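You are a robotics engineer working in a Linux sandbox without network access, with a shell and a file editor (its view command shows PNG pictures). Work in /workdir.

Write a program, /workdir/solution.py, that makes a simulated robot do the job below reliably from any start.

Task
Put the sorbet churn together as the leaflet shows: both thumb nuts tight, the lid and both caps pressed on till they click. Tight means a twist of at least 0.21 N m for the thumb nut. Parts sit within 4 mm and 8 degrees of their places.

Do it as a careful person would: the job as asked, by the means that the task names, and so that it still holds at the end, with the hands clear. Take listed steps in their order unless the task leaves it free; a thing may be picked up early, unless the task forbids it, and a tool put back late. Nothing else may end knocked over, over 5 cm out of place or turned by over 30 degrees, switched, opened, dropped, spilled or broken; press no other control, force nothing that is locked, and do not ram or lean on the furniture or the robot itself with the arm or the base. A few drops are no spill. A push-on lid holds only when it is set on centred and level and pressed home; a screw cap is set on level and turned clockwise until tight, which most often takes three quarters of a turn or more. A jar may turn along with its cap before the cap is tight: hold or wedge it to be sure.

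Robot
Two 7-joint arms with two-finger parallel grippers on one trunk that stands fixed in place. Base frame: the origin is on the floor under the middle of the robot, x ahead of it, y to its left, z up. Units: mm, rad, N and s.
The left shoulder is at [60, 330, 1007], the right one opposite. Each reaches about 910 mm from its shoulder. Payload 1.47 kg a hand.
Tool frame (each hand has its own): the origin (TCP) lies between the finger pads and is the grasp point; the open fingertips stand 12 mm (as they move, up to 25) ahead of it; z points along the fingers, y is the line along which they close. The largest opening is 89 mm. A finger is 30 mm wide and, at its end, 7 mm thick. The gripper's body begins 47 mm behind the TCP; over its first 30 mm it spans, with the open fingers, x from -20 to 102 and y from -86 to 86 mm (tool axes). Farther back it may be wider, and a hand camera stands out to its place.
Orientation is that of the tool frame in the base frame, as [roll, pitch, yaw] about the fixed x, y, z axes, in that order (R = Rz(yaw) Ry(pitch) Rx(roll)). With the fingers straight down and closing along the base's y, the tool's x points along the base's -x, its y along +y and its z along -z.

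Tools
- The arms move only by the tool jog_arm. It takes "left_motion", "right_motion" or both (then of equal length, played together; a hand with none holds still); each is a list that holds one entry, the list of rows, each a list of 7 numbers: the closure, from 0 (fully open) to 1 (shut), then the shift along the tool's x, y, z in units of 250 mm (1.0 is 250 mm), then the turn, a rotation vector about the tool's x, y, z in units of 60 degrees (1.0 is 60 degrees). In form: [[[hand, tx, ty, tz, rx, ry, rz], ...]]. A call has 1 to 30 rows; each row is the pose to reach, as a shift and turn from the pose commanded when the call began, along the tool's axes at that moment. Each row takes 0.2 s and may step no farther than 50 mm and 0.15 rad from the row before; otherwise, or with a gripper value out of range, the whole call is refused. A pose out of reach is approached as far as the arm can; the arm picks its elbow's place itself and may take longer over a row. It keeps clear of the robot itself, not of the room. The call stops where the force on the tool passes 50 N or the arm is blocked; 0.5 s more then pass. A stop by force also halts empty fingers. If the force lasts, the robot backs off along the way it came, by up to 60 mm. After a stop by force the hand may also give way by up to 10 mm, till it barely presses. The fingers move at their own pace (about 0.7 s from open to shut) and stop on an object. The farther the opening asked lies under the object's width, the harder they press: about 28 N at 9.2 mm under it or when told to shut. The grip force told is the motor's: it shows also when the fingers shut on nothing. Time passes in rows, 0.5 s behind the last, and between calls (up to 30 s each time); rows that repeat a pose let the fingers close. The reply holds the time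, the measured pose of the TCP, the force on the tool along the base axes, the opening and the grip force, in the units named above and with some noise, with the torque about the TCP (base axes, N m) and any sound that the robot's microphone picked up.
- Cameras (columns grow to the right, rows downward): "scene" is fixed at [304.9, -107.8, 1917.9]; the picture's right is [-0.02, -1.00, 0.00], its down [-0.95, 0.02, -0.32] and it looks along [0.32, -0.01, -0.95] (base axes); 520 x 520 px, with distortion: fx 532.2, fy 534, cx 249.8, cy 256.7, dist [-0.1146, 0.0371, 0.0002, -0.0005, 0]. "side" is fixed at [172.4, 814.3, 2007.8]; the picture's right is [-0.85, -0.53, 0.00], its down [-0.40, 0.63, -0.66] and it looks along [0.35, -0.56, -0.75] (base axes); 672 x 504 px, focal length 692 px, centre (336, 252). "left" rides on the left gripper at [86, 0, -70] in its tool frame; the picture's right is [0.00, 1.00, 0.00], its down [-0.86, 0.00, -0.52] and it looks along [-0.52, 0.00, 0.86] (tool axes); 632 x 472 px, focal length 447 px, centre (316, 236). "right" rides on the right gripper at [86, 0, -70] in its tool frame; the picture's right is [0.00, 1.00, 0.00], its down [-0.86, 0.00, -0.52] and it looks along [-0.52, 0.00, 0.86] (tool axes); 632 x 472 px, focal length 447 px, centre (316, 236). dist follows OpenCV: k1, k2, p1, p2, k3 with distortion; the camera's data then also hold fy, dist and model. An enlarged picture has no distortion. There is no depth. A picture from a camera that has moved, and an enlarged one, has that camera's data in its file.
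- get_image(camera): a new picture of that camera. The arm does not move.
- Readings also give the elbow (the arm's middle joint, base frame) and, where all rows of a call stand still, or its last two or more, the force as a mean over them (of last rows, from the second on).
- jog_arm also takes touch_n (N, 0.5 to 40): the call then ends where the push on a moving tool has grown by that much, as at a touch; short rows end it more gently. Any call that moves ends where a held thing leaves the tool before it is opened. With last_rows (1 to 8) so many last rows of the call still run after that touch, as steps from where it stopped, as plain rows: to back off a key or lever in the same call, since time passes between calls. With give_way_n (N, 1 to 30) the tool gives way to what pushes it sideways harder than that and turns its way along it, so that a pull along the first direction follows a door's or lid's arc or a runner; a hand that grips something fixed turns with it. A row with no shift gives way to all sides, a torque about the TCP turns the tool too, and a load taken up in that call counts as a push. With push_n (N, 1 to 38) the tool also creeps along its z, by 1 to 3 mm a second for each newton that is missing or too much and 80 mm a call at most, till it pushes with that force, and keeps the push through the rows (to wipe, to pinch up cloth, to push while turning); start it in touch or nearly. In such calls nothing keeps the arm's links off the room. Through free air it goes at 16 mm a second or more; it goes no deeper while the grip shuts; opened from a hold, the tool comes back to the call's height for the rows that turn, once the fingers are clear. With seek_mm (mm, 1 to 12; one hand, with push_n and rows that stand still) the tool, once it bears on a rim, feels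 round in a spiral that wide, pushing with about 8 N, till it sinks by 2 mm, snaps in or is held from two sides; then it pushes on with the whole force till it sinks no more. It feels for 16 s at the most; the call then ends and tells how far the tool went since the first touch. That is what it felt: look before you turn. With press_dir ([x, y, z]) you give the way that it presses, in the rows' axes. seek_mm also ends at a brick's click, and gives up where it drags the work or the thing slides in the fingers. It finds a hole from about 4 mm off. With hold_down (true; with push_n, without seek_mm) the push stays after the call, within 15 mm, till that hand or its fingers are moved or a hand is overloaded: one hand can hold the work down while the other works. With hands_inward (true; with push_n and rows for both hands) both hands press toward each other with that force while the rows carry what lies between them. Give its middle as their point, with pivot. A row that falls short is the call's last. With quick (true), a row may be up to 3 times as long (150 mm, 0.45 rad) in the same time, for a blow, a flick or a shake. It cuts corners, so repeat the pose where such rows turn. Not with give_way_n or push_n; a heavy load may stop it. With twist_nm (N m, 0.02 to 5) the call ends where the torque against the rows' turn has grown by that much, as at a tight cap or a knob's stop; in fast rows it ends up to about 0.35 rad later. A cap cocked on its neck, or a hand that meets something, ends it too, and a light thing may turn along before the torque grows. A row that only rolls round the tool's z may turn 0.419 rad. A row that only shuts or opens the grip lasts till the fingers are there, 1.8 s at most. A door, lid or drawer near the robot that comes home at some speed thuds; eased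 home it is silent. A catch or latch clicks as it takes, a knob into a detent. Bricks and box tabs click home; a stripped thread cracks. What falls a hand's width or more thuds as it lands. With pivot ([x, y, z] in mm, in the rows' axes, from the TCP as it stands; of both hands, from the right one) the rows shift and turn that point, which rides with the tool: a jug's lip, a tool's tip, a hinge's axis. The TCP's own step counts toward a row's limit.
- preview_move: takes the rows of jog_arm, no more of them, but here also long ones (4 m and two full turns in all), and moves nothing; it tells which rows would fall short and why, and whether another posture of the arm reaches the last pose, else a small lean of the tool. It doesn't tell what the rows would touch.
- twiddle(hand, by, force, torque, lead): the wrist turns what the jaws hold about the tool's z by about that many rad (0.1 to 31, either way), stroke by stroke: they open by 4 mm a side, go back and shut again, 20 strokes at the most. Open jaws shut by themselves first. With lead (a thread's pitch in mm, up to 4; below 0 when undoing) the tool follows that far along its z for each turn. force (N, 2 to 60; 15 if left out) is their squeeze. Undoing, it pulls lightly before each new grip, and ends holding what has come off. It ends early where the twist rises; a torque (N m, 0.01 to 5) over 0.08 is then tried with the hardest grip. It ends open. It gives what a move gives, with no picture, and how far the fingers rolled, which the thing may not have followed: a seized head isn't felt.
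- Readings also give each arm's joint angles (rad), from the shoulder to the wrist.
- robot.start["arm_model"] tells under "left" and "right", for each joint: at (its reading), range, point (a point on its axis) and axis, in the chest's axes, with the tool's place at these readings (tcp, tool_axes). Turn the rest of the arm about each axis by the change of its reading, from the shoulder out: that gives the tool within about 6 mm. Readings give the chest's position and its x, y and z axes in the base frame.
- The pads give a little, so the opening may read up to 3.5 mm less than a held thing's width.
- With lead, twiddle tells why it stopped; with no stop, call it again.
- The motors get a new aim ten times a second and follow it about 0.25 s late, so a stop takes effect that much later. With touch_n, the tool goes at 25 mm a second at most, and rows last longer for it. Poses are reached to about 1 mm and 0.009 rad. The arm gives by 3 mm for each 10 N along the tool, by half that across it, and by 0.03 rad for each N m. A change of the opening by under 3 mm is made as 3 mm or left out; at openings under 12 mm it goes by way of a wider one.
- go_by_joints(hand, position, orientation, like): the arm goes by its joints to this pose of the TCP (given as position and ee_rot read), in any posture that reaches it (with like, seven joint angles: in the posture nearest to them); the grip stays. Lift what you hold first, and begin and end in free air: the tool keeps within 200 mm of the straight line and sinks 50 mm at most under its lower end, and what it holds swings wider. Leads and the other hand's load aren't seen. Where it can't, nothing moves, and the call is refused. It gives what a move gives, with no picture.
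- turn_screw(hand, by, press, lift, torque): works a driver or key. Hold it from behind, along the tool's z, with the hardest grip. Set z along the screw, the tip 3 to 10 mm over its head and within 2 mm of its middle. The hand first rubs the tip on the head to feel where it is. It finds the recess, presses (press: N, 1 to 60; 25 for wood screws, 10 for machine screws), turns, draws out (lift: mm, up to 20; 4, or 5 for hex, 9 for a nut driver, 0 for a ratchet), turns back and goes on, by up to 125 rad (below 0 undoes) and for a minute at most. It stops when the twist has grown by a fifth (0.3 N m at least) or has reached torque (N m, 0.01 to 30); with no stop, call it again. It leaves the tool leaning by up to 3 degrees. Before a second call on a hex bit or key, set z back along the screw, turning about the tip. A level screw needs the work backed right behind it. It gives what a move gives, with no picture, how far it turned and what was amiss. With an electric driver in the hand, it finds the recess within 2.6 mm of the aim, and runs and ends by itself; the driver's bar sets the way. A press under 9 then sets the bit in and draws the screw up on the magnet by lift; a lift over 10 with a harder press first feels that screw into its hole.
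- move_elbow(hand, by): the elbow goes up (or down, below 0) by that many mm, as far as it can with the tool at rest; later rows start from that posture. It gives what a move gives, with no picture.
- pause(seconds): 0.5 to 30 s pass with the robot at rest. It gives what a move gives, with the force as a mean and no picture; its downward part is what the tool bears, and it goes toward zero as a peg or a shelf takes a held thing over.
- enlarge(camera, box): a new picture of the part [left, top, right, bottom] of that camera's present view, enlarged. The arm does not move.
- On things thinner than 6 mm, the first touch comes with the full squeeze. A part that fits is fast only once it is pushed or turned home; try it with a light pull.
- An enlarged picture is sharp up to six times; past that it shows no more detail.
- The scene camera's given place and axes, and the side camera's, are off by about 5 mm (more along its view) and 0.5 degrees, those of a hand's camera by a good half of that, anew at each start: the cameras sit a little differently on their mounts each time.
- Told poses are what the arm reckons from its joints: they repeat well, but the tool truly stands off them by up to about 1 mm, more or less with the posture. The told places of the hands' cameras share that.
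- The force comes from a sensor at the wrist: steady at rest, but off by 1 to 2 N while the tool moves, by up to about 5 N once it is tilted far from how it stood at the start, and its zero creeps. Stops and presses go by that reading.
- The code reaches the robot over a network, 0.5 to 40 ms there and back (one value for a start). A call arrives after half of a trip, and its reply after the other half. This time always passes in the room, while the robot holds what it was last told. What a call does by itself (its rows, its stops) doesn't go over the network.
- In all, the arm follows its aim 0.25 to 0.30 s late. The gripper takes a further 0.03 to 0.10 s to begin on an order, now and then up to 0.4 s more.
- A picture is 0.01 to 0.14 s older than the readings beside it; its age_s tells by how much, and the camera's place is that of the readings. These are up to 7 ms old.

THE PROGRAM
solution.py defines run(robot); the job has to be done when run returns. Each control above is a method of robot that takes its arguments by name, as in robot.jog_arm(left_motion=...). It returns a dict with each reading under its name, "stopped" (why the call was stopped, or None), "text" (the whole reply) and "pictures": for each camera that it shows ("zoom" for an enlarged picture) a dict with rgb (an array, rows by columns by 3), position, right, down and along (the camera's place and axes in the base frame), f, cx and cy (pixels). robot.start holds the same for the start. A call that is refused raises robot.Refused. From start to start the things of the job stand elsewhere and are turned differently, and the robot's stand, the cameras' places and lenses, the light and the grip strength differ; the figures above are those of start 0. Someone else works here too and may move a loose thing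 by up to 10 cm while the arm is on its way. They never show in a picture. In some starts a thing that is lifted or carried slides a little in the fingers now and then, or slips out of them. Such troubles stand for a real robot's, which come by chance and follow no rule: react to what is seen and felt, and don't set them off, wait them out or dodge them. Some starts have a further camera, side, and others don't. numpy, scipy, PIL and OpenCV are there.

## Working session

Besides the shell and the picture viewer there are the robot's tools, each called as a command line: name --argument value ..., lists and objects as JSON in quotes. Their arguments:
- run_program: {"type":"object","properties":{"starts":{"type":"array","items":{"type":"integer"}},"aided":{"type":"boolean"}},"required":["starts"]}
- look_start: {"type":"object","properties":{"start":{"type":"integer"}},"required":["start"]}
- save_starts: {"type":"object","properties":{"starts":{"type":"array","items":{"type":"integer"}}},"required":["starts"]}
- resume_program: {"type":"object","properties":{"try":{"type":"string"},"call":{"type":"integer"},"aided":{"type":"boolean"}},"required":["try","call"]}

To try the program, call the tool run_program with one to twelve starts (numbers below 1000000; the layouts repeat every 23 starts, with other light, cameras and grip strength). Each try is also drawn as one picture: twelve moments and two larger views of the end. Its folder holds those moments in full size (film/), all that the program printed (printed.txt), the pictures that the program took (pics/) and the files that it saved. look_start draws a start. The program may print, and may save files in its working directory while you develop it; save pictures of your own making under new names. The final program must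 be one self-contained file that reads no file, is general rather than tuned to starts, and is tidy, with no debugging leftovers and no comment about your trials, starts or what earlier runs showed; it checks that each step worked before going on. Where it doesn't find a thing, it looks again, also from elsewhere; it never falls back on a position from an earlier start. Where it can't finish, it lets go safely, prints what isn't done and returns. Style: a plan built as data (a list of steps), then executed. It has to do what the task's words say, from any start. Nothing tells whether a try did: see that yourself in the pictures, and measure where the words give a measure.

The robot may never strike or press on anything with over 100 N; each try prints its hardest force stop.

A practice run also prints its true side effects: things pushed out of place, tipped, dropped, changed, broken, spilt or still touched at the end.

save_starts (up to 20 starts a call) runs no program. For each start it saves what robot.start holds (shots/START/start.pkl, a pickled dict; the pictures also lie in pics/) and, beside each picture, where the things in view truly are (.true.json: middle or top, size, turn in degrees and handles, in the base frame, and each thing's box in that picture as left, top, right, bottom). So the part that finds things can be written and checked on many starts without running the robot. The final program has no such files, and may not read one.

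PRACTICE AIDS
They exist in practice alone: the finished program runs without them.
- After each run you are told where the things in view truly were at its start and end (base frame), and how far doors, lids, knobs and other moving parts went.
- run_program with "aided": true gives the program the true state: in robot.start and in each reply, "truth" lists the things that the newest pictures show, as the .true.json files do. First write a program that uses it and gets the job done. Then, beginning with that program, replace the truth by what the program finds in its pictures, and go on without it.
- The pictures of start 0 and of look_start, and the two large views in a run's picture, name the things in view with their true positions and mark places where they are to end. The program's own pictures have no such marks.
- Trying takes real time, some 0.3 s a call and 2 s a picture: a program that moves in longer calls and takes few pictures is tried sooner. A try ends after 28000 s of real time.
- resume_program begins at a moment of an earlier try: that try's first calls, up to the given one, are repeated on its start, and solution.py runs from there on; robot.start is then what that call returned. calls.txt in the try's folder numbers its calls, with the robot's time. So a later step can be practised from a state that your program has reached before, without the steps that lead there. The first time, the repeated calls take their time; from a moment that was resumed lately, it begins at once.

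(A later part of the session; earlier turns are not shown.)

```bash
cd /workdir/dev; cat p5_bench.py p6_plan.py
```

```text
# ------------------------------------------------------------------- bench

SEEN = 0.55          # the least likeness at which a thing counts as seen
GONE = 0.38          # the likeness under which a thing is no longer where it was
SURE = 0.7           # the likeness at which no better place is sought for it
STANDING = (3, 3, 0.4, 0.02, 0.02, 3)       # how far the pose of a thing on the table may be off
ASKEW = (4, 4, 4, 6, 6, 5)                  # the same for one that may rest on something else
AREA = (480, 1040), (-760, 760)


@dataclass(eq=False)
class Thing:
    kind: Kind
    pose: np.ndarray = None
    score: float = 0.0           # its likeness when last seen; 0 while its place isn't known
    state: str = "loose"         # or "held", "perched" (dropped onto its seat), "fitted", "fixed"
    rough: bool = True           # until a hand's camera has seen it
    askew: bool = False          # it does not stand flat on the table or a tray
    misses: tuple = ()           # the grasps that have failed on it

    @property
    def position(self):
        return self.pose[:3, 3]

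    def distance(self, points, enough):
        return self.kind.shape.distance(self.pose, points, enough)


class Bench:
    """What is known of the things on the table."""

    def __init__(self):
        self.things = [Thing(kind) for kind in PARTS + (LEAFLET, TRAY) for _ in range(kind.count)]
        self.tub = self.things[0]
        self.sides = AREA[1]

    def known(self, kind=None, but=()):
        return [thing for thing in self.things if thing.score and thing.state != "held"
                and kind in (None, thing.kind) and thing not in but]

    def missing(self):
        return list(dict.fromkeys(thing.kind for thing in self.things if not thing.score))

    def doubtful(self, kind):
        return any(thing.kind is kind and thing.state == "loose" and (thing.rough or thing.score < 0.85)
                   for thing in self.things)

    def churn(self):
        return [self.tub] + [thing for thing in self.things if thing.state == "fitted"]

    def fitted(self, kind):
        return next(thing for thing in self.churn() if thing.kind is kind)

    def solids(self, but=()):
        return [solid for thing in self.things if thing.score and thing not in but
                for solid in thing.kind.shape.placed(thing.pose)]

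    def floor(self, kind, pose):
        """The height at which a thing stands at that place."""
        on_tray = any((np.abs((inverse(tray.pose) @ pose)[:2, 3]) < (148, 118)).all() for tray in self.known(TRAY))
        return TABLE + TRAY_FLOOR * (on_tray and kind is not TRAY)

    def berth(self, points, but=(), enough=25.0):
        """How far the points keep from the things and from the table's sides, up to `enough`."""
        sides = min(points[:, 1].min() - self.sides[0], self.sides[1] - points[:, 1].max())
        return min([enough, sides] + [thing.distance(points, enough) for thing in self.known(but=but)])

    def riders(self, kind):
        """The fitted parts that go along with the tub, or with the crank."""
        return [part for part in self.churn()[1:] if kind is TUB or kind is CRANK and part.kind in (HANDLE, GRIP_CAP)]

    def put(self, thing, pose):
        if thing is self.tub and thing.pose is not None:
            pose = min(TUB.alike(pose), key=lambda other: abs(wrap(yaw_of(other) - yaw_of(thing.pose))))
        for part in self.riders(thing.kind):
            part.pose = pose @ inverse(thing.pose) @ part.pose
        thing.pose = pose

    def model(self, kind):
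        """What a thing of that kind looks like with its riders."""
        parts = [part.kind.shape.moved(inverse(self.fitted(kind).pose) @ part.pose) for part in self.riders(kind)]
        return replace(kind, shape=kind.shape.joined(parts), period=360) if parts else kind

    def around(self, thing):
        """The solids that may hide a thing."""
        return self.solids([thing, *self.riders(thing.kind)])

    def accept(self, thing, pose, score, least=SEEN):
        if score >= least:
            self.put(thing, pose)
            thing.score, thing.rough = score, False
        return score >= least

    def refit(self, view, thing, spread, reach, least=SEEN, guesses=()):
        """Sets a thing's pose right by the picture; tells whether it was seen."""
        kind, others = self.model(thing.kind), self.around(thing)
        finds = [refine(view, kind, pose, others, spread, reach) for pose in (thing.pose, *guesses)]
        return self.accept(thing, *max(finds, key=lambda find: find[1] + 0.08 * (find is finds[0])), least)

    def refit_part(self, view, part, guesses=()):
        """The same for a fitted part; the crank may have turned."""
        if part.kind is CRANK:
            guesses = [*guesses, *(nudged(part.pose, vec(0, 0, 0, 0, 0, turn)) for turn in range(-45, 46, 5))]
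        return self.refit(view, part, part.kind.play, 2.5, 0.4, guesses)

    def review(self, view):
        """Brings the loose things in view up to date, and forgets those that aren't where they were."""
        for thing in self.known():
            kind, is_tub = thing.kind, thing is self.tub
            if thing.state != "loose":
                continue
            exposure = view.exposure(self.model(kind).shape, thing.pose, self.around(thing))
            if exposure < (0.04 if is_tub else 0.35):
                continue
            if kind.grips and not is_tub and not thing.askew:
                thing.pose = shifted(thing.pose, (self.floor(kind, thing.pose) - thing.position[2]) * UP)
            if not thing.rough and self.refit(view, thing, ASKEW if thing.askew else STANDING, 3.0, SURE):
                continue
            if exposure < (0.15 if is_tub else 0.55):
                continue
            pose, score = self.search_near(view, thing)[0]
            if self.accept(thing, pose, score):
                continue
            if kind.grips and not is_tub and self.refit(view, thing, ASKEW, 5.0, SURE + 0.1):
                thing.askew = True
            elif exposure > 0.3 and (thing.rough or kind.grips and score < GONE):
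                thing.score = 0.0

    def search(self, view, kind, centres, count, others_at):
        """The likeliest poses of that kind at the centres, each with its likeness."""
        finds, model = [], self.model(kind)
        for pose in itertools.islice(likely_poses(view, model, centres), count):
            pose[2, 3] = self.floor(kind, pose)
            others = others_at(pose)
            pose, score = refine(view, model, pose, others, (5, 5, 0.4, 0.02, 0.02, 8), 1.5 * kind.step)
            if view.exposure(model.shape, pose) > 0.55 and view.exposure(model.shape, pose, others) > 0.3:
                finds.append((pose, score))
        return finds

    def search_near(self, view, thing, span=20):
        """Poses near a thing's own with their likeness, the best first."""
        (x, y, z), others = thing.position, self.around(thing)
        centres = grid((x - span, x + span), (y - span, y + span), z, thing.kind.step)
        finds = [refine(view, self.model(thing.kind), thing.pose, others, STANDING, 6.0)]
        finds += self.search(view, thing.kind, centres, 4, lambda pose: others)
        return sorted(finds, key=lambda find: -find[1])

    def seek(self, view, kind, rough=False):
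        """Searches the whole picture for things of that kind."""
        def others_at(pose):
            rivals = [thing for thing in self.known() if self.clash(thing, kind, pose)]
            return self.solids(rivals + self.churn() * (kind is TUB))

        centres = grid(*AREA, TABLE + TRAY_FLOOR / 2, kind.step)
        centres = centres[view.inside(view.project(centres), 10)]
        if kind is TRAY:
            loads = vec(*(thing.position for thing in self.known() if thing.kind not in (TUB, TRAY, LEAFLET)))
            centres = centres[(np.linalg.norm(centres[:, None] - loads.reshape(-1, 3), axis=2) < 150).sum(1) > 2]
        for pose, score in self.search(view, kind, centres, 6 + 3 * kind.count, others_at) if len(centres) else ():
            if score >= SEEN:
                self.offer(Thing(kind, pose, score, rough=rough))

    def outline(self):
        """The outline of the part of the table that is known to bear things."""
        points = [apply(thing.pose, thing.kind.shape.skin) for thing in self.known() if thing.kind is not LEAFLET]
        return cv2.convexHull(np.vstack(points)[:, :2].astype(np.float32))

    @staticmethod
    def clash(thing, kind, pose):
        """Whether a thing of that kind at that pose would take this thing's room."""
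        if kind is thing.kind and apart(thing.pose, pose) < (200 if kind in (TRAY, LEAFLET) else 15):
            return True
        if thing.kind is RACK or TRAY in (kind, thing.kind) and TUB not in (kind, thing.kind) and kind is not thing.kind:
            return False
        return (thing.distance(apply(pose, kind.shape.skin), 1) < -2
                or kind.shape.distance(pose, apply(thing.pose, thing.kind.shape.skin), 1) < -2)

    def offer(self, find):
        """Takes a find on, unless what is known speaks against it."""
        def weight(thing):
            return thing.score * np.ptp(thing.kind.shape.bounds, axis=0).sum() ** 0.3 * (0.8 if thing.rough else 1)

        rivals = [thing for thing in self.known(but=self.riders(find.kind)) if self.clash(thing, find.kind, find.pose)]
        free = [thing for thing in self.things if thing.kind is find.kind and thing.state == "loose"]
        if not free:
            return
        thing = min(free, key=lambda thing: (thing not in rivals, weight(thing)))
        if all(other.state == "loose" and weight(other) < weight(find) for other in rivals + [thing]):
            for other in rivals:
                other.score = 0.0
            self.put(thing, find.pose)
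            thing.score, thing.rough, thing.askew = find.score, find.rough, find.askew


def calibrate(views, tub):
    """From pictures of the tub from several sides: the correction of a hand camera's mount,
    the tub's pose, and how well these fit."""
    def camera(number, told):
        return lambda x: shifted(told @ nudged(frame(), x[:6]), x[12 + 3 * number:15 + 3 * number])

    views = [copy.copy(view) for view in views]
    sights = [Sight(view, TUB.shape, lambda x: nudged(tub, x[6:12]), camera=camera(number, view.pose))
              for number, view in enumerate(views)]
    spread = [2.5, 2.5, 6, 0.4, 0.4, 0.4] + [10, 10, 0.3, 0.02, 0.02, 4] + [0.4] * 3 * len(views)
    x = adjust(sights, spread, np.geomspace(18, 0.8, 14))
    pose = nudged(tub, x[6:12])
    return nudged(frame(), x[:6]), pose, np.mean([likeness(view, TUB, pose, ()) for view in views])


# ------------------------------------------------------------------ grasps

LEANS = {18: 0, 12: 1, 24: 1, 30: 3, 6: 4, 0: 6, 36: 7, -12: 12, 42: 14}      # each with its cost
GAPS = {7.0: 0, 4.5: 2, 3.0: 6}                                               # between a finger and the part
RELEASE_GAP = 4.5
AWKWARD = 34.0                                                                # the highest cost of a pose that is planned


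def hold_pose(grip, line, tips, lean, roll):
    """The tool's pose in the frame of the part."""
    tip, slope = fingertip(grip.width), math.radians(lean)
    back = float(np.clip(tip * math.tan(slope), -9, 9))
    height = tips + (16 - abs(back)) * abs(math.sin(slope)) + (grip.width / 2 + 12) * abs(math.radians(roll))
    return tool_pose((*grip.at, height), line - 90, lean, roll) @ frame((back, 0, -tip))


def crowding(berth):
    return math.inf if berth < 0.3 else max(0.0, 36 / berth - 3.6)


def bearable(cost):
    return cost if cost < AWKWARD else math.inf


@dataclass
class Grasp:
    hand: Hand
    thing: Thing
    grip: Grip
    tips: float
    pose: np.ndarray         # the tool's
    held: np.ndarray         # the part's, in the frame of the shut tool
    rise: float              # from there, the fingertips are clear of the part
    opening: float = OPEN


class Planner:
    """Chooses how to take and set down a part so that the arm reaches and the gripper has room."""

    def __init__(self, bench, hands):
        self.bench, self.hands = bench, hands

    def berth(self, pose, width, but=()):
        return self.bench.berth(apply(pose, gripper_skin(round(min(width, OPEN)))), but, 10.0)

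    def setting(self, hand, thing, width, held, goals, lift):
        """The best of the goals for a part held like that, and its cost."""
        def strain(goal):
            tool = goal @ inverse(held)
            return max(hand.strain(tool), hand.strain(shifted(tool, lift * UP)))

        def room(goal):
            return crowding(self.berth(goal @ inverse(held), width + 2 * RELEASE_GAP,
                                       [thing, *self.bench.riders(thing.kind)]))

        return cheapest([(strain(goal), goal) for goal in goals], room)

    def grasp(self, things, goals, lift, former=None):
        """The best way to take one of the things to one of the goals, or None."""
        kind, options, settings = things[0].kind, [], {}
        for number, (grip, line, tips, lean, roll) in enumerate(self.holds(kind)):
            hold = hold_pose(grip, line, tips, lean, roll)
            held = inverse(hold)
            plain = grip.cost + LEANS[lean] + 3 * abs(roll) + 2 * grip.tips.index(tips)
            rise = max(30.0, kind.top - tips + 15)
            for hand, thing in itertools.product(self.hands, things):
                for alike in kind.alike(thing.pose) if kind is not TUB else [thing.pose]:
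                    pose = alike @ hold
                    if hand.margin(pose) > 0:
                        cost = plain + bearable(max(hand.strain(pose), hand.strain(shifted(pose, rise * UP))))
                        for miss in thing.misses:
                            cost += 8 * (miss.tips == tips) + 8 * (abs(miss.pose[:3, 1] @ pose[:3, 1]) > 0.9)
                        if former is not None:
                            cost += 6 * (hand is not former.hand or np.abs(pose - former.pose)[:3, :3].max() > 0.08
                                         or thing is not former.thing)
                        options.append((cost, (number, Grasp(hand, thing, grip, tips, pose, held, rise))))

        def further_cost(option):
            number, grasp = option
            key = number, grasp.hand
            if key not in settings:
                settings[key] = self.setting(grasp.hand, grasp.thing, grasp.grip.width, grasp.held, goals, lift)[1]
            return settings[key] + bearable(self.choose_opening(grasp)) if settings[key] < AWKWARD else math.inf

        best, _ = cheapest(options, further_cost)

    @staticmethod
    def holds(kind):
        for grip in kind.grips:
            lines = grip.lines or (range(0, int(kind.period), 15) if kind.period else (0,))
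            if kind.period == 360 or kind is TUB:
                lines = {(line + flip) % 360 for line in lines for flip in (0, 180)}
            yield from itertools.product([grip], lines, grip.tips, LEANS, grip.rolls)

    def choose_opening(self, grasp):
        """Sets how wide the jaws come down; gives the cost of the room that they have."""
        width, thing = grasp.grip.width, grasp.thing
        shut = self.berth(grasp.pose, width, [thing])

        def room(opening):
            if thing.distance(apply(grasp.pose, gripper_skin(round(opening))), 1.0) < 0.5:
                return math.inf
            return crowding(min(shut, self.berth(grasp.pose, opening, [thing])))

        if crowding(shut) > AWKWARD:
            return math.inf
        openings = [(cost, min(width + 2 * (gap + grasp.grip.spare), OPEN)) for gap, cost in GAPS.items()]
        grasp.opening, cost = cheapest(openings, room)
        return cost

    def free_spots(self, thing, usable=lambda spot: True):
        """Poses in which the thing could stand clear of all else."""
        outline, spots, chosen, refused = self.bench.outline(), [], [], []
        radius = np.abs(thing.kind.shape.bounds)[:, :2].max()
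        for point in grid(*AREA, 0, 30):
            inside = cv2.pointPolygonTest(outline, tuple(point[:2]), True)
            if inside > min(radius, 40) and min(hand.upright_strain(point + 800 * UP) for hand in self.hands) < 5:
                for yaw in (0, 90) if thing.kind.period else (0,):
                    pose = upright(*point[:2], self.bench.floor(thing.kind, frame(point)), yaw)
                    berth = self.bench.berth(apply(pose, thing.kind.shape.skin), [thing], 45.0)
                    if berth > 12:
                        spots.append((apart(pose, thing.pose) / 10 - berth, pose))
        for _, pose in sorted(spots, key=lambda spot: spot[0]):
            if len(chosen) < 6 and all(np.abs(gap_to(pose, other)).max() > 50 for other in refused):
                (chosen if usable(pose) else refused).append(pose)
        return [alike for pose in chosen for alike in thing.kind.alike(pose)]

    def post_strain(self, tub):
        """The cost of each hand working upright over the post on its own side."""
        cost = sum(hand.upright_strain(post_of(tub, hand) + 200 * UP) for hand in self.hands)
        return cost + max(0.0, abs(wrap(yaw_of(tub) - 90, 180)) - 40)

    def slot_strain(self, tub):
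        """The cost of the worst slot for the hand on the side of the packs."""
        packs = [pack.position[1] for pack in self.bench.known(PACK) if pack.state == "loose"]
        if not packs:
            return 0.0
        hand, grip = self.hands[int(np.mean(packs) < 0)], PACK.grips[0]
        holds = [hold_pose(grip, line, grip.tips[0], lean, 0) for line in (0, 180) for lean in (12, 24)]
        slots = [tub @ upright(0, 0, 105, yaw) @ upright(SLOT, 0, 0, 90) for yaw in (45, 135, 225, 315)]
        return min(20.0, max(min(hand.strain(slot @ hold) for hold in holds) for slot in slots))

    def tub_spot(self):
        """Where to draw the tub so that its posts and slots are in reach; None if it can stay."""
        tub, outline = self.bench.tub, self.bench.outline()
        if self.post_strain(tub.pose) < 8 and self.slot_strain(tub.pose) < 12:
            return None
        x, y = tub.position[:2]
        depth = min(50.0, cv2.pointPolygonTest(outline, (x, y), True))
        options = []
        for point in grid((x - 160, x + 60), (y - 80, y + 80), tub.position[2], 13):
            if cv2.pointPolygonTest(outline, tuple(point[:2]), True) >= depth:
                for yaw in range(40, 141, 10):
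                    spot = upright(*point, yaw)
                    cost = apart(spot, tub.pose) / 25 + abs(wrap(yaw - yaw_of(tub.pose), 180)) / 20
                    cost += abs(yaw - 90) / 15 + self.post_strain(spot)
                    if cost < AWKWARD:
                        options.append((cost + self.slot_strain(spot), spot))

        def room(spot):
            berths = [self.bench.berth(apply(pose, TUB.shape.skin), self.bench.churn(), 40.0) for pose in slide(tub.pose, spot)]
            return crowding(min(berths) / 2) + (40 - berths[-1]) / 8

        spot, _ = cheapest(options, room)
        if spot is None:
            raise Trouble("there is no place for the tub where both posts are in reach")
        return slide(tub.pose, spot)[-1]


def post_of(tub, hand):
    """The foot of the post on that hand's side."""
    return max(apply(tub, [(POST, 0, 0), (-POST, 0, 0)]), key=lambda point: point[1] * hand.side)


def slide(start, goal):
    """The tub's poses on its way across the table, by the least turn."""
    turn = wrap(yaw_of(goal) - yaw_of(start), 180)
    count = max(1, math.ceil(apart(start, goal) / 12), math.ceil(abs(turn) / 5))
    way = vec(*(goal - start)[:3, 3], 0, 0, turn)
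    return [nudged(start, way * (i + 1) / count) for i in range(count)]
```

```bash
cd /workdir/dev; sed -n 1,340p p7_job.py
```

```text
# --------------------------------------------------------------------- job

CLEAR_HEIGHT = TABLE + 178       # over every loose part
BAR_TOP = 144.0
PITCH = 1.25
TIGHT = 0.28                     # N m as read, well over the 0.21 asked for

# Ways in which a load may be off in the jaws: the first guesses (ahead, up, swung), and the spread
# round each (ahead, aside, up, and turned about these lines).
GRIPPED = [(ahead, 0, 0) for ahead in (0, 2, -2)], (1.5, 0.3, 0.08, 0.3, 0.3, 1.5)
HELD = [(0, 0, swing) for swing in (0, 2, -2, 5, -5, 9, -9)], (0.7, 0.1, 0.1, 0.3, 1.2, 0.6)
SLID = [(0, -slid, swing) for slid in (0, 4, 8) for swing in (0, 6, -6, 14, -14)], (0.7, 0.1, 2, 0.3, 2.5, 0.6)

# Where a load that bears on an edge is tried next, from where it was aimed.
HOPS = [vec(0, 0, 0), *ring_of(1.2, 0), *ring_of(2.3, 0, 10)]


@dataclass
class Fit:
    """How a part goes on: its seat in the frame of the part `on`, and the points, each in the
    frame of the part that guides it there, that its foot passes on the way down."""
    kind: Kind
    on: Kind
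    seat: tuple
    gates: list
    yaws: tuple = (0,)
    aside: tuple = (-25, 0)      # where the hand stands, from over the first gate, to see it
    slack: float = 6.0           # stopped no higher than this over its seat, it is in
    peg: float = 0.0             # the radius of the stud or pin whose end is just under the first gate
    droop: float = 0.0           # how it settles about its y once it is let go
    click: bool = False


class Job:
    def __init__(self, robot):
        self.robot = robot
        self.hands = [Hand(robot, "left"), Hand(robot, "right")]
        self.bench = Bench()
        self.planner = Planner(self.bench, self.hands)
        self.calibrated_at = None

    # Moving about

    def room(self, hand, poses):
        skin = hand.skin()
        return min(self.bench.berth(apply(pose, skin)) for pose in poses)

    def travel(self, hand, goal, alone=True):
        """Takes the tool to the goal: up over the things, across, and down with care."""
        for other in self.hands:
            if alone and other is not hand:
                self.park(other)
        hand.reset()
        goal = hand.within_reach(goal)
        direct = hand.between(hand.pose, goal, 10)
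        if apart(hand.pose, goal) > 45 or self.room(hand, direct) < 6:
            for height in np.arange(max(hand.pose[2, 3], goal[2, 3]), 1200, 15):
                top, over = (hand.within_reach(shifted(pose, (height - pose[2, 3]) * UP)) for pose in (hand.pose, goal))
                bridge = [top] + hand.between(top, over, 20)
                if min(self.lowest(hand, top), self.lowest(hand, over)) >= CLEAR_HEIGHT and self.room(hand, bridge) > 15:
                    break
            else:
                raise Trouble("there is no free way for the hand")
            if top[2, 3] > hand.pose[2, 3] + 2:
                hand.go(top, 30)
            hand.raise_elbow()
            hand.go(over)
            hand.reset()
        if self.lowest(hand, goal) >= CLEAR_HEIGHT and self.room(hand, [goal]) > 15:
            hand.go(goal, 25)
        elif not hand.go(goal, 8, touch_n=8):
            raise Trouble("the hand touched something on its way")
        if np.abs(gap_to(goal, hand.pose)).max() > 8:
            raise Trouble("the arm fell short")

    @staticmethod
    def lowest(hand, pose):
        return apply(pose, hand.skin())[:, 2].min()

    def park(self, hand):
        if not hand.resting:
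            hand.reset()
            if self.lowest(hand, hand.pose) < CLEAR_HEIGHT + 90:
                hand.go(hand.within_reach(shifted(hand.pose, (CLEAR_HEIGHT + 90 - self.lowest(hand, hand.pose)) * UP)))
            hand.rest()

    # Looking

    def look(self, hand):
        view = hand.look([solid for other in self.hands if other is not hand for solid in other.solids()])
        if hand.load:
            self.find_in_grip(hand, view)
        self.bench.review(view)
        return view

    def find_in_grip(self, hand, view, case=None):
        """Sets right where the load sits between the jaws; a load that has slid shows in their opening."""
        starts, spread = case or (SLID if abs(hand.width - hand.load_width) > 0.15 else HELD)
        kind, others, former = self.bench.model(hand.load.kind), self.bench.around(hand.load), hand.pose @ hand.held
        pinch = upright(*apply(hand.pose, (0, 0, fingertip(hand.width) - 6)), yaw_of(hand.pose))
        swing_cost = 0.004 if starts is SLID[0] else 0.002 + 0.3 / kind.top
        finds = [(max(0.45, likeness(view, kind, former, others) + 0.04 * (case is None)), former)]
        for ahead, up, swing in starts:
            start = nudged(frame(), vec(ahead, 0, up, 0, swing, 0)) @ inverse(pinch) @ former
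            sight = Sight(view, kind.shape, lambda x, start=start: pinch @ nudged(frame(), x) @ start, others)
            pose = sight.place(adjust([sight], spread, np.geomspace(2.5, 0.5, 5)))
            cost = np.abs(gap_to(pose, former)) @ (0.015, 0.015, 0.004, swing_cost, swing_cost, 0)
            finds.append((likeness(view, kind, pose, others) - cost, pose))
        pose = max(finds, key=lambda find: find[0])[1]
        hand.held, hand.load_width = inverse(hand.pose) @ pose, hand.width
        self.bench.put(hand.load, pose)

    def look_down(self, point, height=370):
        """A picture from straight over the point, by the hand on that side."""
        hand = self.hands[int(point[1] < self.bench.tub.position[1] if self.bench.tub.score else point[1] < 0)]
        poses = [camera_on(vec(*point[:2], TABLE), height, 0, lean) for lean in (PLUMB, 24, 16, 8)]
        self.travel(hand, next((pose for pose in poses if hand.bend(pose) > 22), poses[-1]))
        return self.look(hand)

    def look_over(self, kinds):
        """Seeks these kinds in the pictures of the fixed cameras."""
        for hand in self.hands:
            self.park(hand)
        for camera in ("scene", "side"):
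            wanted = [kind for kind in self.bench.missing() if kind in kinds]
            if wanted and camera in self.robot.start["pictures"]:
                view = View(self.robot.get_image(camera=camera)["pictures"][camera])
                for kind in wanted:
                    self.bench.seek(view, kind, rough=True)

    def hunt(self, kind, everywhere):
        """Looks for the missing things of that kind where they were last, from afar, and then all over the table."""
        things = [thing for thing in self.bench.things if thing.kind is kind]
        last = [thing.position for thing in things if not thing.score and thing.pose is not None]
        sweep = grid((620, 820), (self.bench.sides[0] + 200, self.bench.sides[1] - 150), TABLE, 190)
        for point in [*last, None, *sweep[:len(sweep) * everywhere]]:
            if kind in self.bench.missing():
                if point is None:
                    self.look_over([kind])
                else:
                    self.bench.seek(self.look_down(point), kind)
            for thing in things:
                if thing.score and thing.rough:
                    self.bench.seek(self.look_down(thing.position), kind)

    def find(self, kind):
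        """The things of that kind that are still to be fitted."""
        for _ in range(2):
            for state in ("perched", "loose"):
                things = [thing for thing in self.bench.known(kind) if thing.state == state and not thing.rough]
                if things:
                    return things
            self.hunt(kind, everywhere=True)
        raise Trouble(f"no {kind.name} is to be seen")

    def find_all(self):
        self.look_over(self.bench.missing())
        if self.bench.known(TRAY):
            span = self.bench.outline()[:, 0, 1]
            self.bench.sides = min(span.min() - 85, -500), max(span.max() + 120, 500)
        if not self.bench.tub.score:
            self.find(TUB)

    def calibrate_cameras(self):
        """Finds how each hand's camera sits on its mount, from pictures of the tub."""
        tub = self.bench.tub
        if self.calibrated_at is not None and np.abs(gap_to(tub.pose, self.calibrated_at)).max() < 15:
            return
        for hand in self.hands:
            views = []
            for turn in (0, -50, -100, 50, 100):
                poses = [camera_on(tub.position + 90 * UP, distance, hand.azimuth(tub.pose) + turn, lean)
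                         for lean in (22, 31, 12, 38, 2, -12) for distance in (260, 310)]
                poses = [pose for pose in poses if hand.strain(pose) < 25 and self.lowest(hand, pose) > CLEAR_HEIGHT]
                if poses:
                    self.travel(hand, poses[0])
                    views.append(hand.look())
            for start in (pose for view in views for pose, _ in self.bench.search_near(view, tub, 30)[:2]):
                mount, pose, score = calibrate(views, start)
                if score > SURE:
                    break
            else:
                tub.score = 0.0
                self.look_over([TUB])
                raise Trouble("the tub is not where it was seen")
            hand.lens = hand.lens @ mount
            self.bench.put(tub, pose)
            tub.score, tub.rough = score, False
        self.calibrated_at = tub.pose

    def survey(self):
        """Looks from near at all things whose places are in doubt."""
        views = []
        for thing in sorted(self.bench.known(), key=lambda thing: thing.kind is not TRAY):
            if thing.score and thing.kind is not LEAFLET and (thing.rough or thing.kind is TRAY and thing.score < 0.85):
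                views.append(self.look_down(thing.position + (15, 0, 0)))
        for kind in (TRAY, *PARTS):
            for view in views:
                if self.bench.doubtful(kind):
                    self.bench.seek(view, kind)
                    self.bench.review(view)
        for kind in PARTS:
            self.hunt(kind, everywhere=False)
        if not self.bench.known(RACK):
            self.bench.things += [Thing(RACK, pack.pose, 1.0, "fixed", False) for pack in self.bench.known(PACK)]

    # Taking and setting down

    def grab(self, kind, goals, lift):
        """Shuts the jaws on a thing of that kind, in a way that suits the goals."""
        grasp = None
        for _ in range(8):
            former, grasp = grasp, self.planner.grasp(self.find(kind), goals(), lift, grasp)
            if grasp is None:
                return None
            hand = grasp.hand
            off = np.abs(gap_to(shifted(grasp.pose, grasp.rise * UP), hand.pose))
            if former is not None and off.max() < 6:
                break
            near = former is not None and off[:2].max() < 30
            self.travel(hand, shifted(grasp.pose, (grasp.rise + (0 if near else 95)) * UP))
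            hand.set_jaws(grasp.opening)
            view = self.look(hand)
            if not grasp.thing.score:
                self.bench.seek(view, kind)
        else:
            raise Trouble(f"the {kind.name} is seen somewhere else each time")
        hand.set_jaws(grasp.opening)
        hand.reset()
        hand.descend(grasp.pose, (grasp.rise - 6, grasp.rise - 14, 0))
        if hand.pose[2, 3] > grasp.pose[2, 3] + 2.5:
            grasp.thing.misses += (grasp,)
            raise Trouble(f"the fingers met something beside the {kind.name}")
        miss = (inverse(hand.pose) @ grasp.pose)[:3, 3] * (1, 0, 1)
        hand.set_jaws(0)
        if not -4 < hand.width - grasp.grip.width < 2.5 + grasp.grip.spare:
            hand.set_jaws(grasp.opening)
            grasp.thing.misses += (grasp,)
            raise Trouble(f"the jaws did not close on the {kind.name}")
        hand.load, hand.held, hand.load_width = grasp.thing, shifted(grasp.held, miss), hand.width
        hand.load.state = "held"
        self.find_in_grip(hand, hand.look(), GRIPPED)
        return hand

    def pick(self, kind, goals, lift):
        """Lifts a thing of that kind; one that can't be taken straight to a goal is first stood elsewhere."""
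        hand = self.grab(kind, goals, lift)
        if hand is None:
            thing = self.find(kind)[0]
            spots = self.planner.free_spots(
                thing, lambda spot: self.planner.grasp([replace(thing, pose=spot)], goals(), lift))
            hand = self.grab(kind, lambda: spots, 30)
            if hand is not None:
                hand.shift(30 * UP, 10)
                self.set_down(hand, spots)
                hand = self.grab(kind, goals, lift)
        if hand is None:
            raise Trouble(f"the {kind.name} can't be gripped where it stands")
        hand.shift(30 * UP, 10)
        return hand

    def release(self, hand, state):
        """Opens the jaws and lifts them clear."""
        thing = hand.load
        self.bench.put(thing, hand.pose @ hand.held)
        thing.state, hand.load = state, None
        hand.set_jaws(hand.width + 2 * (RELEASE_GAP + thing.kind.grips[0].spare) + 1)
        top = thing.position[2] + thing.kind.top
        hand.go(hand.within_reach(shifted(hand.aim, (top + 35 - self.lowest(hand, hand.pose)) * UP)), 15)
        hand.reset()

    def set_down(self, hand, spots):
        """Stands the load on one of the spots."""
        thing = hand.load
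        for _ in range(2):
            spot, _ = self.planner.setting(hand, thing, hand.width, hand.held, spots, 30)
            if spot is None:
                raise Trouble(f"there is no free spot for the {thing.kind.name}")
            held = hand.held
            self.travel(hand, shifted(spot @ inverse(held), 25 * UP))
            self.look(hand)
            if np.abs(gap_to(hand.held, held)).max() < 2:
                break
        idle = hand.force
        hand.shift(-40 * UP, 2, touch_n=4)
        hand.relieve(idle)
        self.release(hand, "loose")
        thing.pose, thing.askew = spot, False

    def draw_tub(self):
        """Slides the tub to where each hand reaches the post on its side."""
        tub = self.find(TUB)[0]
        for _ in range(3):
            spot = self.planner.tub_spot()
            if spot is None:
                break
            hand = self.grab(TUB, lambda: [slide(tub.pose, spot)[-1]], 0)
            if hand is None:
                raise Trouble("the tub can't be gripped")
            way = [pose @ inverse(hand.held) for pose in slide(tub.pose, spot)]
            hand.follow([shifted(pose, 1.5 * UP) for pose in way] + [way[-1]])
            self.release(hand, "loose")
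            self.bench.put(tub, upright(*tub.position[:2], TABLE, yaw_of(tub.pose)))
            self.look_down(tub.position)
            if apart(self.find(TUB)[0].pose, spot) < 8:
                break
        if not self.bench.riders(TUB):
            tub.pose = min(TUB.alike(tub.pose), key=lambda pose: abs(wrap(yaw_of(pose) - 90)))

    # Fitting

    def seats(self, fit):
        self.find(TUB)
        base = self.bench.fitted(fit.on).pose
        return [alike for yaw in fit.yaws for alike in fit.kind.alike(base @ upright(*fit.seat, yaw))]

    def gates(self, fit, seat):
        return [frame(apply(self.bench.fitted(guide).pose, point), seat[:3, :3]) for guide, point in fit.gates]

    def fit_part(self, fit):
        self.reclaim(fit)
        self.survey()
        if self.planner.post_strain(self.find(TUB)[0].pose) > 25 and BAR not in (part.kind for part in self.bench.churn()):
            self.draw_tub()
        seat = self.seats(fit)[0]
        lift = (self.gates(fit, seat)[0] - seat)[2, 3] + 15
        hand = self.pick(fit.kind, lambda: self.seats(fit), lift)
        for _ in range(2):
            seat = self.take_aim(hand, fit, lift)
            if self.insert(hand, fit, seat):
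                break
            if not hand.go(hand.within_reach(shifted(seat @ inverse(hand.held), lift * UP)), 3, touch_n=6):
                hand.shift(-2 * UP, 2)
                self.release(hand, "perched")
                raise Trouble(f"the {fit.kind.name} sticks on its way in")
        else:
            raise Trouble(f"the {fit.kind.name} does not go in")
        part = hand.load
```

```bash
cd /workdir/dev; sed -n 341,700p p7_job.py; cat hooks.py
```

```text
        self.release(hand, "fitted")
        seat = seat @ frame(rotation=spin((0, fit.droop, 0)))
        part.pose = frame((*part.position[:2], seat[2, 3]), seat[:3, :3])
        for look in (lambda: self.look(hand), lambda: self.look_down(part.position + (20, 0, 0), 400)):
            if self.bench.refit_part(look(), part, [seat]):
                return
        part.state, part.score = "loose", 0.0
        raise Trouble(f"the {part.kind.name} is not in its seat")

    def reclaim(self, fit):
        """Looks whether a part that was lost near its seat has dropped into it."""
        for part in self.bench.things:
            if part.kind is fit.kind and not part.score and part.pose is not None \
                    and apart(part.pose, self.seats(fit)[0]) < 70:
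                view, others = self.look_down(self.seats(fit)[0][:3, 3] + (20, 0, 0), 400), self.bench.solids()
                finds = [refine(view, fit.kind, shifted(seat, height * UP), others, (1, 1, 2, 1, 1, 10), 3.0)
                         for seat in self.seats(fit)[::1 if fit.kind.period else 24] for height in (0, 4, 8)]
                pose, score = max(finds, key=lambda find: find[1])
                if score > SURE:
                    part.pose, part.score, part.state, part.rough = pose, score, "perched", False

    def take_aim(self, hand, fit, lift):
        """Looks at the load and its place in one picture; gives the seat to go for."""
        for _ in range(3):
            seat, _ = self.planner.setting(hand, hand.load, hand.width, hand.held, self.seats(fit), lift)
            if seat is None:
                raise Trouble(f"the {fit.kind.name} can't be brought to its place")
            over = shifted(self.gates(fit, seat)[0], 15 * UP) @ inverse(hand.held)
            stands = [shifted(over, fit.aside[0] * toward(yaw_of(over)) + side * fit.aside[1] * over[:3, 1])
                      for side in (1, -1)]
            stand = max(stands, key=hand.margin)
            while self.room(hand, hand.between(stand, over, 8)) < 6:
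                stand, over = shifted(stand, 5 * UP), shifted(over, 5 * UP)
            self.travel(hand, stand)
            view = self.look(hand)
            if not self.bench.tub.score:
                self.bench.seek(view, TUB)
                continue
            for guide in dict.fromkeys([guide for guide, _ in fit.gates] + [fit.on]):
                if guide is not TUB:
                    self.bench.refit_part(view, self.bench.fitted(guide))
            if fit.peg:
                guide, top = self.bench.fitted(fit.on), self.gates(fit, seat)[0][:3, 3] - 3 * UP
                self.bench.put(guide, shifted(guide.pose, find_peg(view, fit.peg, top, self.bench.solids([guide]))))
            before, seat = seat, min(self.seats(fit), key=lambda pose: np.abs(gap_to(pose, seat)).max())
            if np.abs(gap_to(seat, before)).max() < 8:
                return seat
        raise Trouble("the tub is seen somewhere else each time")

    def insert(self, hand, fit, seat):
        """Brings the load down through the gates to its seat; tells whether it got there."""
        gates, tool = self.gates(fit, seat), inverse(hand.held)
        hand.reset()
        hand.heard = ""
        hand.go(shifted(gates[0] @ tool, max(12.0, self.height_over(hand, gates[0]) - 3) * UP), 10)
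        idle = hand.force
        hand.descend(gates[0] @ tool, (8, 4))
        for gate in gates:
            if self.height_over(hand, gate) > 0.5 and not self.sink(hand, nudged(gate @ tool, hand.trim), gate, idle):
                return False
        beyond = shifted(hand.aim, -(self.height_over(hand, seat) + 7) * seat[:3, 2])
        if not self.sink(hand, beyond, seat, idle, fit.slack):
            return False
        for newtons in (12, 18, 24) if fit.click else ():
            hand.press(newtons)
            if "snap" in hand.heard:
                break
        hand.relieve(idle)
        return "snap" in hand.heard or not fit.click

    @staticmethod
    def height_over(hand, goal):
        return (hand.pose @ hand.held - goal)[2, 3]

    def sink(self, hand, aim, goal, idle, slack=1.5):
        """Lowers the tool toward its aim, easing the load past edges; tells whether it reached the goal."""
        def there():
            return self.height_over(hand, goal) < slack or "snap" in hand.heard

        hand.follow(hand.between(hand.aim, aim, 2.0), touch_n=5)
        hops, edge = list(np.diff(HOPS, axis=0)), math.inf
        while not there():
            if self.height_over(hand, goal) < edge - 2:
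                self.find_in_grip(hand, hand.look())
                edge = self.height_over(hand, goal)
                if not there():
                    hand.press(8)
                    hand.relieve(idle)
                if self.height_over(hand, goal) > edge - 1:
                    continue
            else:
                hand.relieve(idle)
                over = shifted(hand.aim, 2.5 * UP)
                if not hops or not hand.follow([over, over, shifted(over, hops.pop(0))], touch_n=6):
                    return False
            if not there():
                hand.shift((aim - hand.aim)[2, 3] * goal[:3, 2], 1.5, touch_n=4)
        return True

    # Nuts

    def nut_on(self, hand):
        """The nut on the post on that hand's side, or None."""
        post = frame(post_of(self.bench.tub.pose, hand))
        return next((part for part in self.bench.churn() if part.kind is NUT and apart(part.pose, post) < 20), None)

    def straddle(self, hand, headings, lean, gap, alone=True):
        """Lowers the open jaws round the nut on that hand's side; gives the nut's height over the bar."""
        def tool(heading):
            return upright(*nut.position, heading + 90) @ hold_pose(NUT.grips[0], 0, 5.5, lean, 0)

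        nut = self.nut_on(hand)
        if nut is None:
            raise Trouble("a thumb nut is missing from its post")
        heading = min(headings, key=lambda heading: hand.strain(tool(heading)) + headings.index(heading))
        for _ in range(2):
            self.travel(hand, shifted(tool(heading), 40 * UP), alone)
            hand.set_jaws(NUT.grips[0].width + 2 * gap)
            view = self.look(hand)
            post, others = post_of(self.bench.tub.pose, hand), self.bench.solids([nut])
            pose, score = max((refine(view, NUT, frame(post + height * UP), others, (1, 1, 2, 1, 1, 0.01), 2.5)
                               for height in BAR_TOP + np.arange(0, 13, 3)), key=lambda find: find[1])
            if score >= SEEN or not alone:
                break
            self.look_down(post, 400)
            self.find(TUB)
        if score < 0.45:
            nut.state, nut.score = "loose", 0.0
            raise Trouble("the thumb nut is not on its post")
        nut.pose = frame(pose[:3, 3])
        hand.reset()
        hand.descend(tool(heading), (30, 22, 0))
        if hand.pose[2, 3] > tool(heading)[2, 3] + 3:
            raise Trouble("the fingers met the thumb nut")
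        return pose[2, 3] - post[2] - BAR_TOP

    def mount_nut(self, side):
        """Sets a nut on its stud and spins it down until it bears on the bar."""
        hand, bore = self.hands[side], False
        tub = self.find(TUB)[0]
        if self.nut_on(hand) is None:
            x = apply(inverse(tub.pose), post_of(tub.pose, hand))[0]
            self.fit_part(Fit(NUT, TUB, (x, 0, 151.7), [(TUB, (x, 0, 159))], slack=2.3, peg=4.0))
        for _ in range(5):
            height = self.straddle(hand, [hand.azimuth(self.nut_on(hand).pose)], 0, 5)
            if bore and height < 3:
                return
            reply = hand.call("twiddle", hand=hand.name, by=20.0, force=8.0, torque=0.07, lead=PITCH)
            bore = "twist" in reply["text"]
            hand.opening = hand.width
            hand.reset()
            hand.set_jaws(NUT.grips[0].width + 10)
            hand.shift(40 * UP, 15)
            hand.unwind()
        raise Trouble("the thumb nut does not run down")

    def twist(self, hand):
        """Turns the nut between the open jaws clockwise; tells whether it then bore the torque that is wanted."""
        start, firm = hand.aim, 0
        idle = np.mean([hand.call("pause", seconds=0.5)[f"{hand.name}_ft_torque"][2] for _ in range(4)])
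        hand.set_jaws(0)
        for _ in range(24):
            hand.follow([nudged(hand.aim, vec(0, 0, 0, 0, 0, -4))])
            firm += hand.torque[2] - idle > TIGHT
            if firm == 3:
                break
        hand.set_jaws(NUT.grips[0].width + 10)
        hand.go(start)
        return firm == 3

    def tighten_nut(self, side):
        """Turns a nut tight while the other hand's open jaws keep the tub from turning along."""
        hand, helper = self.hands[side], self.hands[1 - side]
        tub = self.find(TUB)[0]
        outward = bearing(post_of(tub.pose, helper) - tub.position)
        self.straddle(helper, [outward + turn for turn in (0, 15, -15, 30, -30, 45, -45)], -10, 2)
        self.straddle(hand, [hand.azimuth(frame(post_of(tub.pose, hand))) + 40], 0, 5, alone=False)
        if not any(self.twist(hand) for _ in range(3)):
            raise Trouble("the thumb nut does not get tight")
        for either in self.hands:
            either.shift(40 * UP, 15)

    def align_crank(self):
        """Swings the crank by its grip to lie along the bar, if it doesn't."""
        crank = self.bench.fitted(CRANK)
        for _ in range(3):
            seen = self.bench.refit_part(self.look_down(crank.position + (20, 0, 0), 420), crank)
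            off = wrap(yaw_of(self.find(TUB)[0].pose) - yaw_of(crank.pose), 180)
            if not seen or abs(off) < 4.5:
                return
            pins = [apply(nudged(crank.pose, vec(0, 0, 0, 0, 0, turn)), (CRANK_THROW, 0, 9.5))
                    for turn in np.linspace(0, off, 12)]
            hold = hold_pose(HANDLE.grips[0], 90, 26, 12, 0)
            hand, yaw = min(itertools.product(self.hands, yaw_of(crank.pose) + off / 2 + vec(0, 180)),
                            key=lambda pair: pair[0].strain(upright(*pins[0], pair[1]) @ hold))
            way = [upright(*pin, yaw) @ hold for pin in pins]
            self.travel(hand, shifted(way[0], 45 * UP))
            hand.set_jaws(44)
            hand.reset()
            if not hand.descend(way[0], (35, 0)):
                raise Trouble("the fingers met the wooden grip")
            hand.set_jaws(HANDLE.grips[0].width + 1.5)
            hand.follow([nudged(pose, hand.trim) for pose in way])
            hand.set_jaws(44)
            hand.shift(45 * UP, 15)
            self.bench.put(crank, nudged(crank.pose, vec(0, 0, 0, 0, 0, off)))

    # Trouble

    def recover(self):
        """Brings the hands back to rest, empty."""
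        for hand in self.hands:
            hand.call("pause", seconds=1.5)
            hand.reset()
            if hand.load is self.bench.tub:
                self.release(hand, "loose")
            elif hand.load:
                self.set_down(hand, self.planner.free_spots(hand.load))
            elif not hand.resting:
                hand.set_jaws(hand.width + 4)
        for hand in self.hands:
            self.park(hand)
        for thing in self.bench.known():
            thing.rough = thing.state == "loose"

    def finish(self):
        """Lowers any load until it is borne, lets go of it, and rests the hands."""
        for hand in self.hands:
            if hand.load:
                hand.reset()
                hand.shift((TABLE - self.lowest(hand, hand.pose)) * UP, 4, touch_n=4)
                self.release(hand, "loose")
            self.park(hand)


def pack_fit(yaw):
    x, y, _ = SLOT * toward(yaw)
    return Fit(PACK, TUB, (x, y, 14), [(TUB, (x, y, 87))], (yaw + 90,), slack=20.0)


OVER_PADDLE = PADDLE, (0, 0, 156)
OVER_PIN = CRANK, (CRANK_THROW, 0, 59)

PLAN = [
    ("find the things", Job.find_all),
    ("calibrate the hand cameras", Job.calibrate_cameras),
    ("look at the parts", Job.survey),
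    ("draw the tub within reach", Job.draw_tub),
    ("check the hand cameras", Job.calibrate_cameras),
    ("canister into the tub", Job.fit_part,
     Fit(CANISTER, TUB, (0, 0, 14), [(TUB, (0, 0, 87))], slack=12.0)),
    *((f"freezer pack {number} into its slot", Job.fit_part, pack_fit(yaw))
      for number, yaw in enumerate((45, 315, 135, 225), 1)),
    ("paddle into the canister", Job.fit_part,
     Fit(PADDLE, TUB, (0, 0, 18), [(CANISTER, (0, 0, 103))], slack=12.0)),
    ("lid pressed on", Job.fit_part,
     Fit(LID, TUB, (0, 0, 108), [OVER_PADDLE, (PADDLE, (0, 0, 141)), (CANISTER, (0, 0, 103))],
         aside=(-58, 0), click=True)),
    ("cross bar over the posts", Job.fit_part,
     Fit(BAR, TUB, (0, 0, 132), [OVER_PADDLE, (PADDLE, (0, 0, 142)), (TUB, (0, 0, 158))], aside=(0, 32))),
    ("left thumb nut onto its stud", Job.mount_nut, 0),
    ("right thumb nut onto its stud", Job.mount_nut, 1),
    ("right thumb nut tight", Job.tighten_nut, 1),
    ("left thumb nut tight", Job.tighten_nut, 0),
    ("crank onto the paddle", Job.fit_part,
     Fit(CRANK, PADDLE, (0, 0, 128.5), [OVER_PADDLE, (PADDLE, (0, 0, 145.5))], (0, 180),
         aside=(0, 28), slack=3.0, droop=2.0)),
    ("red cap pressed onto the hub", Job.fit_part, Fit(HUB_CAP, TUB, (0, 0, 162), [OVER_PADDLE], click=True)),
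    ("wooden grip onto the pin", Job.fit_part,
     Fit(HANDLE, CRANK, (CRANK_THROW, 0, 9.5), [OVER_PIN], peg=4.9)),
    ("green cap pressed onto the pin", Job.fit_part,
     Fit(GRIP_CAP, CRANK, (CRANK_THROW, 0, 46.3), [OVER_PIN], peg=4.9, click=True)),
    ("crank along the bar", Job.align_crank),
    ("hands clear", Job.finish),
]


def succeeds(name, action, *arguments):
    try:
        action(*arguments)
        return True
    except Trouble as trouble:
        print(f"{name}: {trouble}")
        return False


def attempt(job, name, action, *arguments, tries=5):
    """Carries out one step, anew after each trouble; tells whether it is done."""
    for _ in range(tries):
        if succeeds(name, action, job, *arguments):
            return True
        if not any(succeeds("backing off", job.recover) for _ in range(2)):
            succeeds("letting go", job.finish)
    return False


def run(robot):
    job = Job(robot)
    for number, step in enumerate(PLAN):
        if not attempt(job, *step):
            attempt(job, *PLAN[-1])
            print("Not done:", "; ".join(name for name, *_ in PLAN[number:-1] or PLAN[-1:]))
            return
    print("The churn is put together.")


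# ---- dev hooks (never part of the final program)
import pickle, time, traceback, copy
np.set_printoptions(precision=1,suppress=True,linewidth=200)
LOG=open('log.txt','w');NOW=[0.0,0,0];TRUTH=[[]];GF=[0];VIEWS=[];T0=time.time()
NAMES={'tub':'churn tub','canister':'steel canister','paddle':'churn paddle','lid':'canister lid','tray':'baking tray'}
def log(*a): print(f'{NOW[0]:5.0f} #{NOW[1]}',*a,file=LOG,flush=True)
def terr(kind,pose):
    tt=[x for x in TRUTH[0] if x['name']==NAMES.get(kind.name,kind.name)]
    if not tt: return ''
    c=apply(pose,(24.5 if kind is CRANK else 0,0,kind.top/2))
    x=min(tt,key=lambda x:np.linalg.norm(c-x['centre']))
    return f"err{c-x['centre']}"+(f" yaw{wrap(yaw_of(pose)-x['yaw'],kind.period):.1f}" if kind.period else '')+(f" T{x['tilt']}" if x['tilt'] else '')
class Spy:
    def __init__(s,robot): s.robot=robot;s.start=robot.start;s.Refused=robot.Refused
    def __getattr__(s,name):
        def f(**kw):
            r=getattr(s.robot,name)(**kw);NOW[1]+=1;NOW[2]+=name=='get_image';NOW[0]=r.get('time_s',NOW[0])
            GF[0]=max(r.get('left_grasp_force',0),r.get('right_grasp_force',0))
            if r.get('pictures') and 'truth' in r: TRUTH[0]=r['truth']
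            ex=' | '.join(l for l in r['text'].split('\n') if l and not l.startswith(('left_','right_','time_s','chest','left joints','right joints','hardest','stops so')) and 'as was asked' not in l)
            if r.get('stopped') and 'as was asked' in r['stopped']:
                n='left' if 'left_motion' in kw else 'right';log('      touch',np.array(r[n+'_position']),np.array(r[n+'_ft_force']))
            if ex and name!='get_image': log('      <',name,ex[:330])
            return r
        return f
def wrapm(cls,name,after):
    old=getattr(cls,name)
    def new(self,*a,**k):
        t=time.process_time();r=old(self,*a,**k);after(self,r,time.process_time()-t,*a,**k);return r
    setattr(cls,name,new)
def hp(p): return f'{p[:3,3]} h{yaw_of(p):.0f} t{math.degrees(math.asin(p[2,0])):.0f}'
def things(b,only=lambda t:True): return ' '.join(f"{t.kind.name[-5:]}:{t.score:.2f}{'r'*t.rough}"+(terr(t.kind,t.pose)[3:] if t.score else '') for t in b.things if t.kind is not RACK and only(t))
wrapm(Planner,'grasp',lambda s,r,dt,*a,**k:log('   plan',f'{dt:.1f}s',r and f"{r.hand.name} {hp(r.pose)} open{r.opening:.0f} at{vec(*r.grip.at)} margin{r.hand.margin(r.pose):.0f} berth{s.berth(r.pose,r.opening,[r.thing]):.1f} score{r.thing.score:.2f} {terr(r.thing.kind,r.thing.pose)}"))
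wrapm(Planner,'tub_spot',lambda s,r,dt:log('   spot',f'{dt:.1f}s',hp(s.bench.tub.pose),'->',r is not None and (hp(r),round(s.post_strain(r),1))))
wrapm(Job,'find_all',lambda s,r,dt:log('   ',f'{dt:.0f}s',things(s.bench),s.bench.sides))
wrapm(Job,'survey',lambda s,r,dt:dt>.3 and log('   ',f'{dt:.0f}s',things(s.bench)))
wrapm(Job,'calibrate_cameras',lambda s,r,dt:log('   ',[gap_to(h.lens,LENS) for h in s.hands],things(s.bench,lambda t:t.kind is TUB)))
wrapm(Job,'grab',lambda s,r,dt,*a:r and log('   grabbed w',r.width,'f',r.force,GF[0]))
wrapm(Job,'straddle',lambda s,r,dt,h,*a,**k:log('   straddle',h.name,f'height {r:.1f}',hp(h.pose),h.force,terr(NUT,s.nut_on(h).pose)))
def nuts(job,h):
    r=job.robot.robot.get_image(camera=h.name);NOW[1]+=1;NOW[2]+=1
    return [(t['name'][-3:],t['yaw']) for t in r.get('truth',[]) if t['name'] in ('thumb nut','churn tub')]
wrapm(Job,'twist',lambda s,r,dt,h:(log(f'      TWIST {r}',' '.join(TQ)),TQ.clear()))
TQ=[];import sys
wrapm(Hand,'follow',lambda s,r,dt,p,**k:sys._getframe(2).f_code.co_name=='twist' and TQ.append(f'{s.torque[2]*100:.0f}/{s.width:.0f}'))
wrapm(Job,'sink',lambda s,r,dt,h,aim,goal,idle,*a:log('   sink',r,'off',(h.pose@h.held-goal)[:3,3],'f',h.force-idle))
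wrapm(Job,'insert',lambda s,r,dt,h,fit,seat:log('   insert',r,'off',(h.pose@h.held-seat)[:3,3],hp(h.pose),'w',h.width))
wrapm(Hand,'press',lambda s,r,dt,n,**k:log('      press',n,k,s.pose[:3,3],s.force))
wrapm(Bench,'seek',lambda s,r,dt,v,kind,rough=False:NOW[0]>40 and log('      seek',f'{dt:.0f}s',things(s,lambda t:t.kind is kind)))
_refit=Bench.refit
def refit(s,view,thing,spread,reach,least=SEEN,guesses=()):
    before=thing.pose;r=_refit(s,view,thing,spread,reach,least,guesses);pose,score=thing.pose,thing.score*r
    if thing.state=='fitted' or (thing is s.tub and (not r or np.abs(gap_to(pose,before)).max()>1)): log('      refit',thing.kind.name,f'{score:.2f}','by',gap_to(pose,before),terr(thing.kind,pose))
    return r
Bench.refit=refit
_peg=find_peg
def find_peg(*a):
    r=_peg(*a);log('      peg',r);return r
_fig=Job.find_in_grip
def fig(s,hand,view,*a):
    b=hand.held;state=snapshot(s);_fig(s,hand,view,*a);k=hand.load.kind;R=spin((0,0,yaw_of(hand.pose)))
    log('   in grip'+'0'*len(a),f'{likeness(view,k,hand.load.pose,s.bench.solids([hand.load])):.2f}','by',(gap_to(hand.pose@hand.held,hand.pose@b).reshape(2,3)@R).ravel(),terr(k,hand.load.pose))
    if sys._getframe(1).f_code.co_name!='look': VIEWS.append(dict(call=NOW[1],pic=NOW[2],hand=hand.name,pose=hand.pose,width=hand.width,before=state,after=snapshot(s),truth=TRUTH[0]))
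Job.find_in_grip=fig
_look=Job.look
def look(s,hand):
    known=s.bench.known();state=snapshot(s);view=_look(s,hand)
    lost=[t.kind.name for t in known if not t.score]
    if lost: log('      LOST',lost)
    VIEWS.append(dict(call=NOW[1],pic=NOW[2],hand=hand.name,pose=hand.pose,width=hand.width,before=state,after=snapshot(s),truth=TRUTH[0]))
    return view
Job.look=look
def snapshot(job):
    return dict(things=[(t.kind.name,t.pose,t.score,t.state,t.rough,t.askew) for t in job.bench.things],sides=job.bench.sides,at=job.calibrated_at,
      hands=[(h.lens,h.opening,h.resting,job.bench.things.index(h.load) if h.load else None,h.held,h.load_width) for h in job.hands])
def restore(job,d):
    K={k.name:k for k in PARTS+(TRAY,LEAFLET,RACK)};b=job.bench
    b.things[:]=[Thing(K[n],*r) for n,*r in d['things']];b.tub=b.things[0];b.sides=d['sides'];job.calibrated_at=d['at']
    for h,(h.lens,h.opening,h.resting,i,h.held,h.load_width) in zip(job.hands,d['hands']): h.load=None if i is None else b.things[i]
STATES={};_attempt=attempt
def attempt(job,name,action,*a,**k):
    STATES[NOW[1]]=(name,snapshot(job));log(name.upper(),f'(real {time.time()-T0:.0f}s cpu {time.process_time():.0f})');return _attempt(job,name,getattr(Job,action.__name__),*a,**k)
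_init=Trouble.__init__
def init(s,*a): _init(s,*a);log('   TROUBLE',*a)
Trouble.__init__=init
_run=run
RESUME=globals().get('RESUME')
def run(robot):
    try:
        if RESUME:
            name,d=pickle.load(open(f'/workdir/runs/{RESUME[0]}/dev.pkl','rb'))['states'][RESUME[1]] if isinstance(RESUME,tuple) else pickle.loads(RESUME)
            NOW[1]=CALL0;job=Job.__new__(Job);robot.start.setdefault('pictures',{}).update(scene=None);job.__init__(Spy(robot));restore(job,d)
            for step in PLAN[[p[0] for p in PLAN].index(name):]:
                if not attempt(job,*step): print('Not done',step[0]);break
        else: _run(Spy(robot))
    finally:
        log('END',f'(real {time.time()-T0:.0f}s cpu {time.process_time():.0f})');pickle.dump(dict(views=VIEWS,states=STATES),open('dev.pkl','wb'))
```

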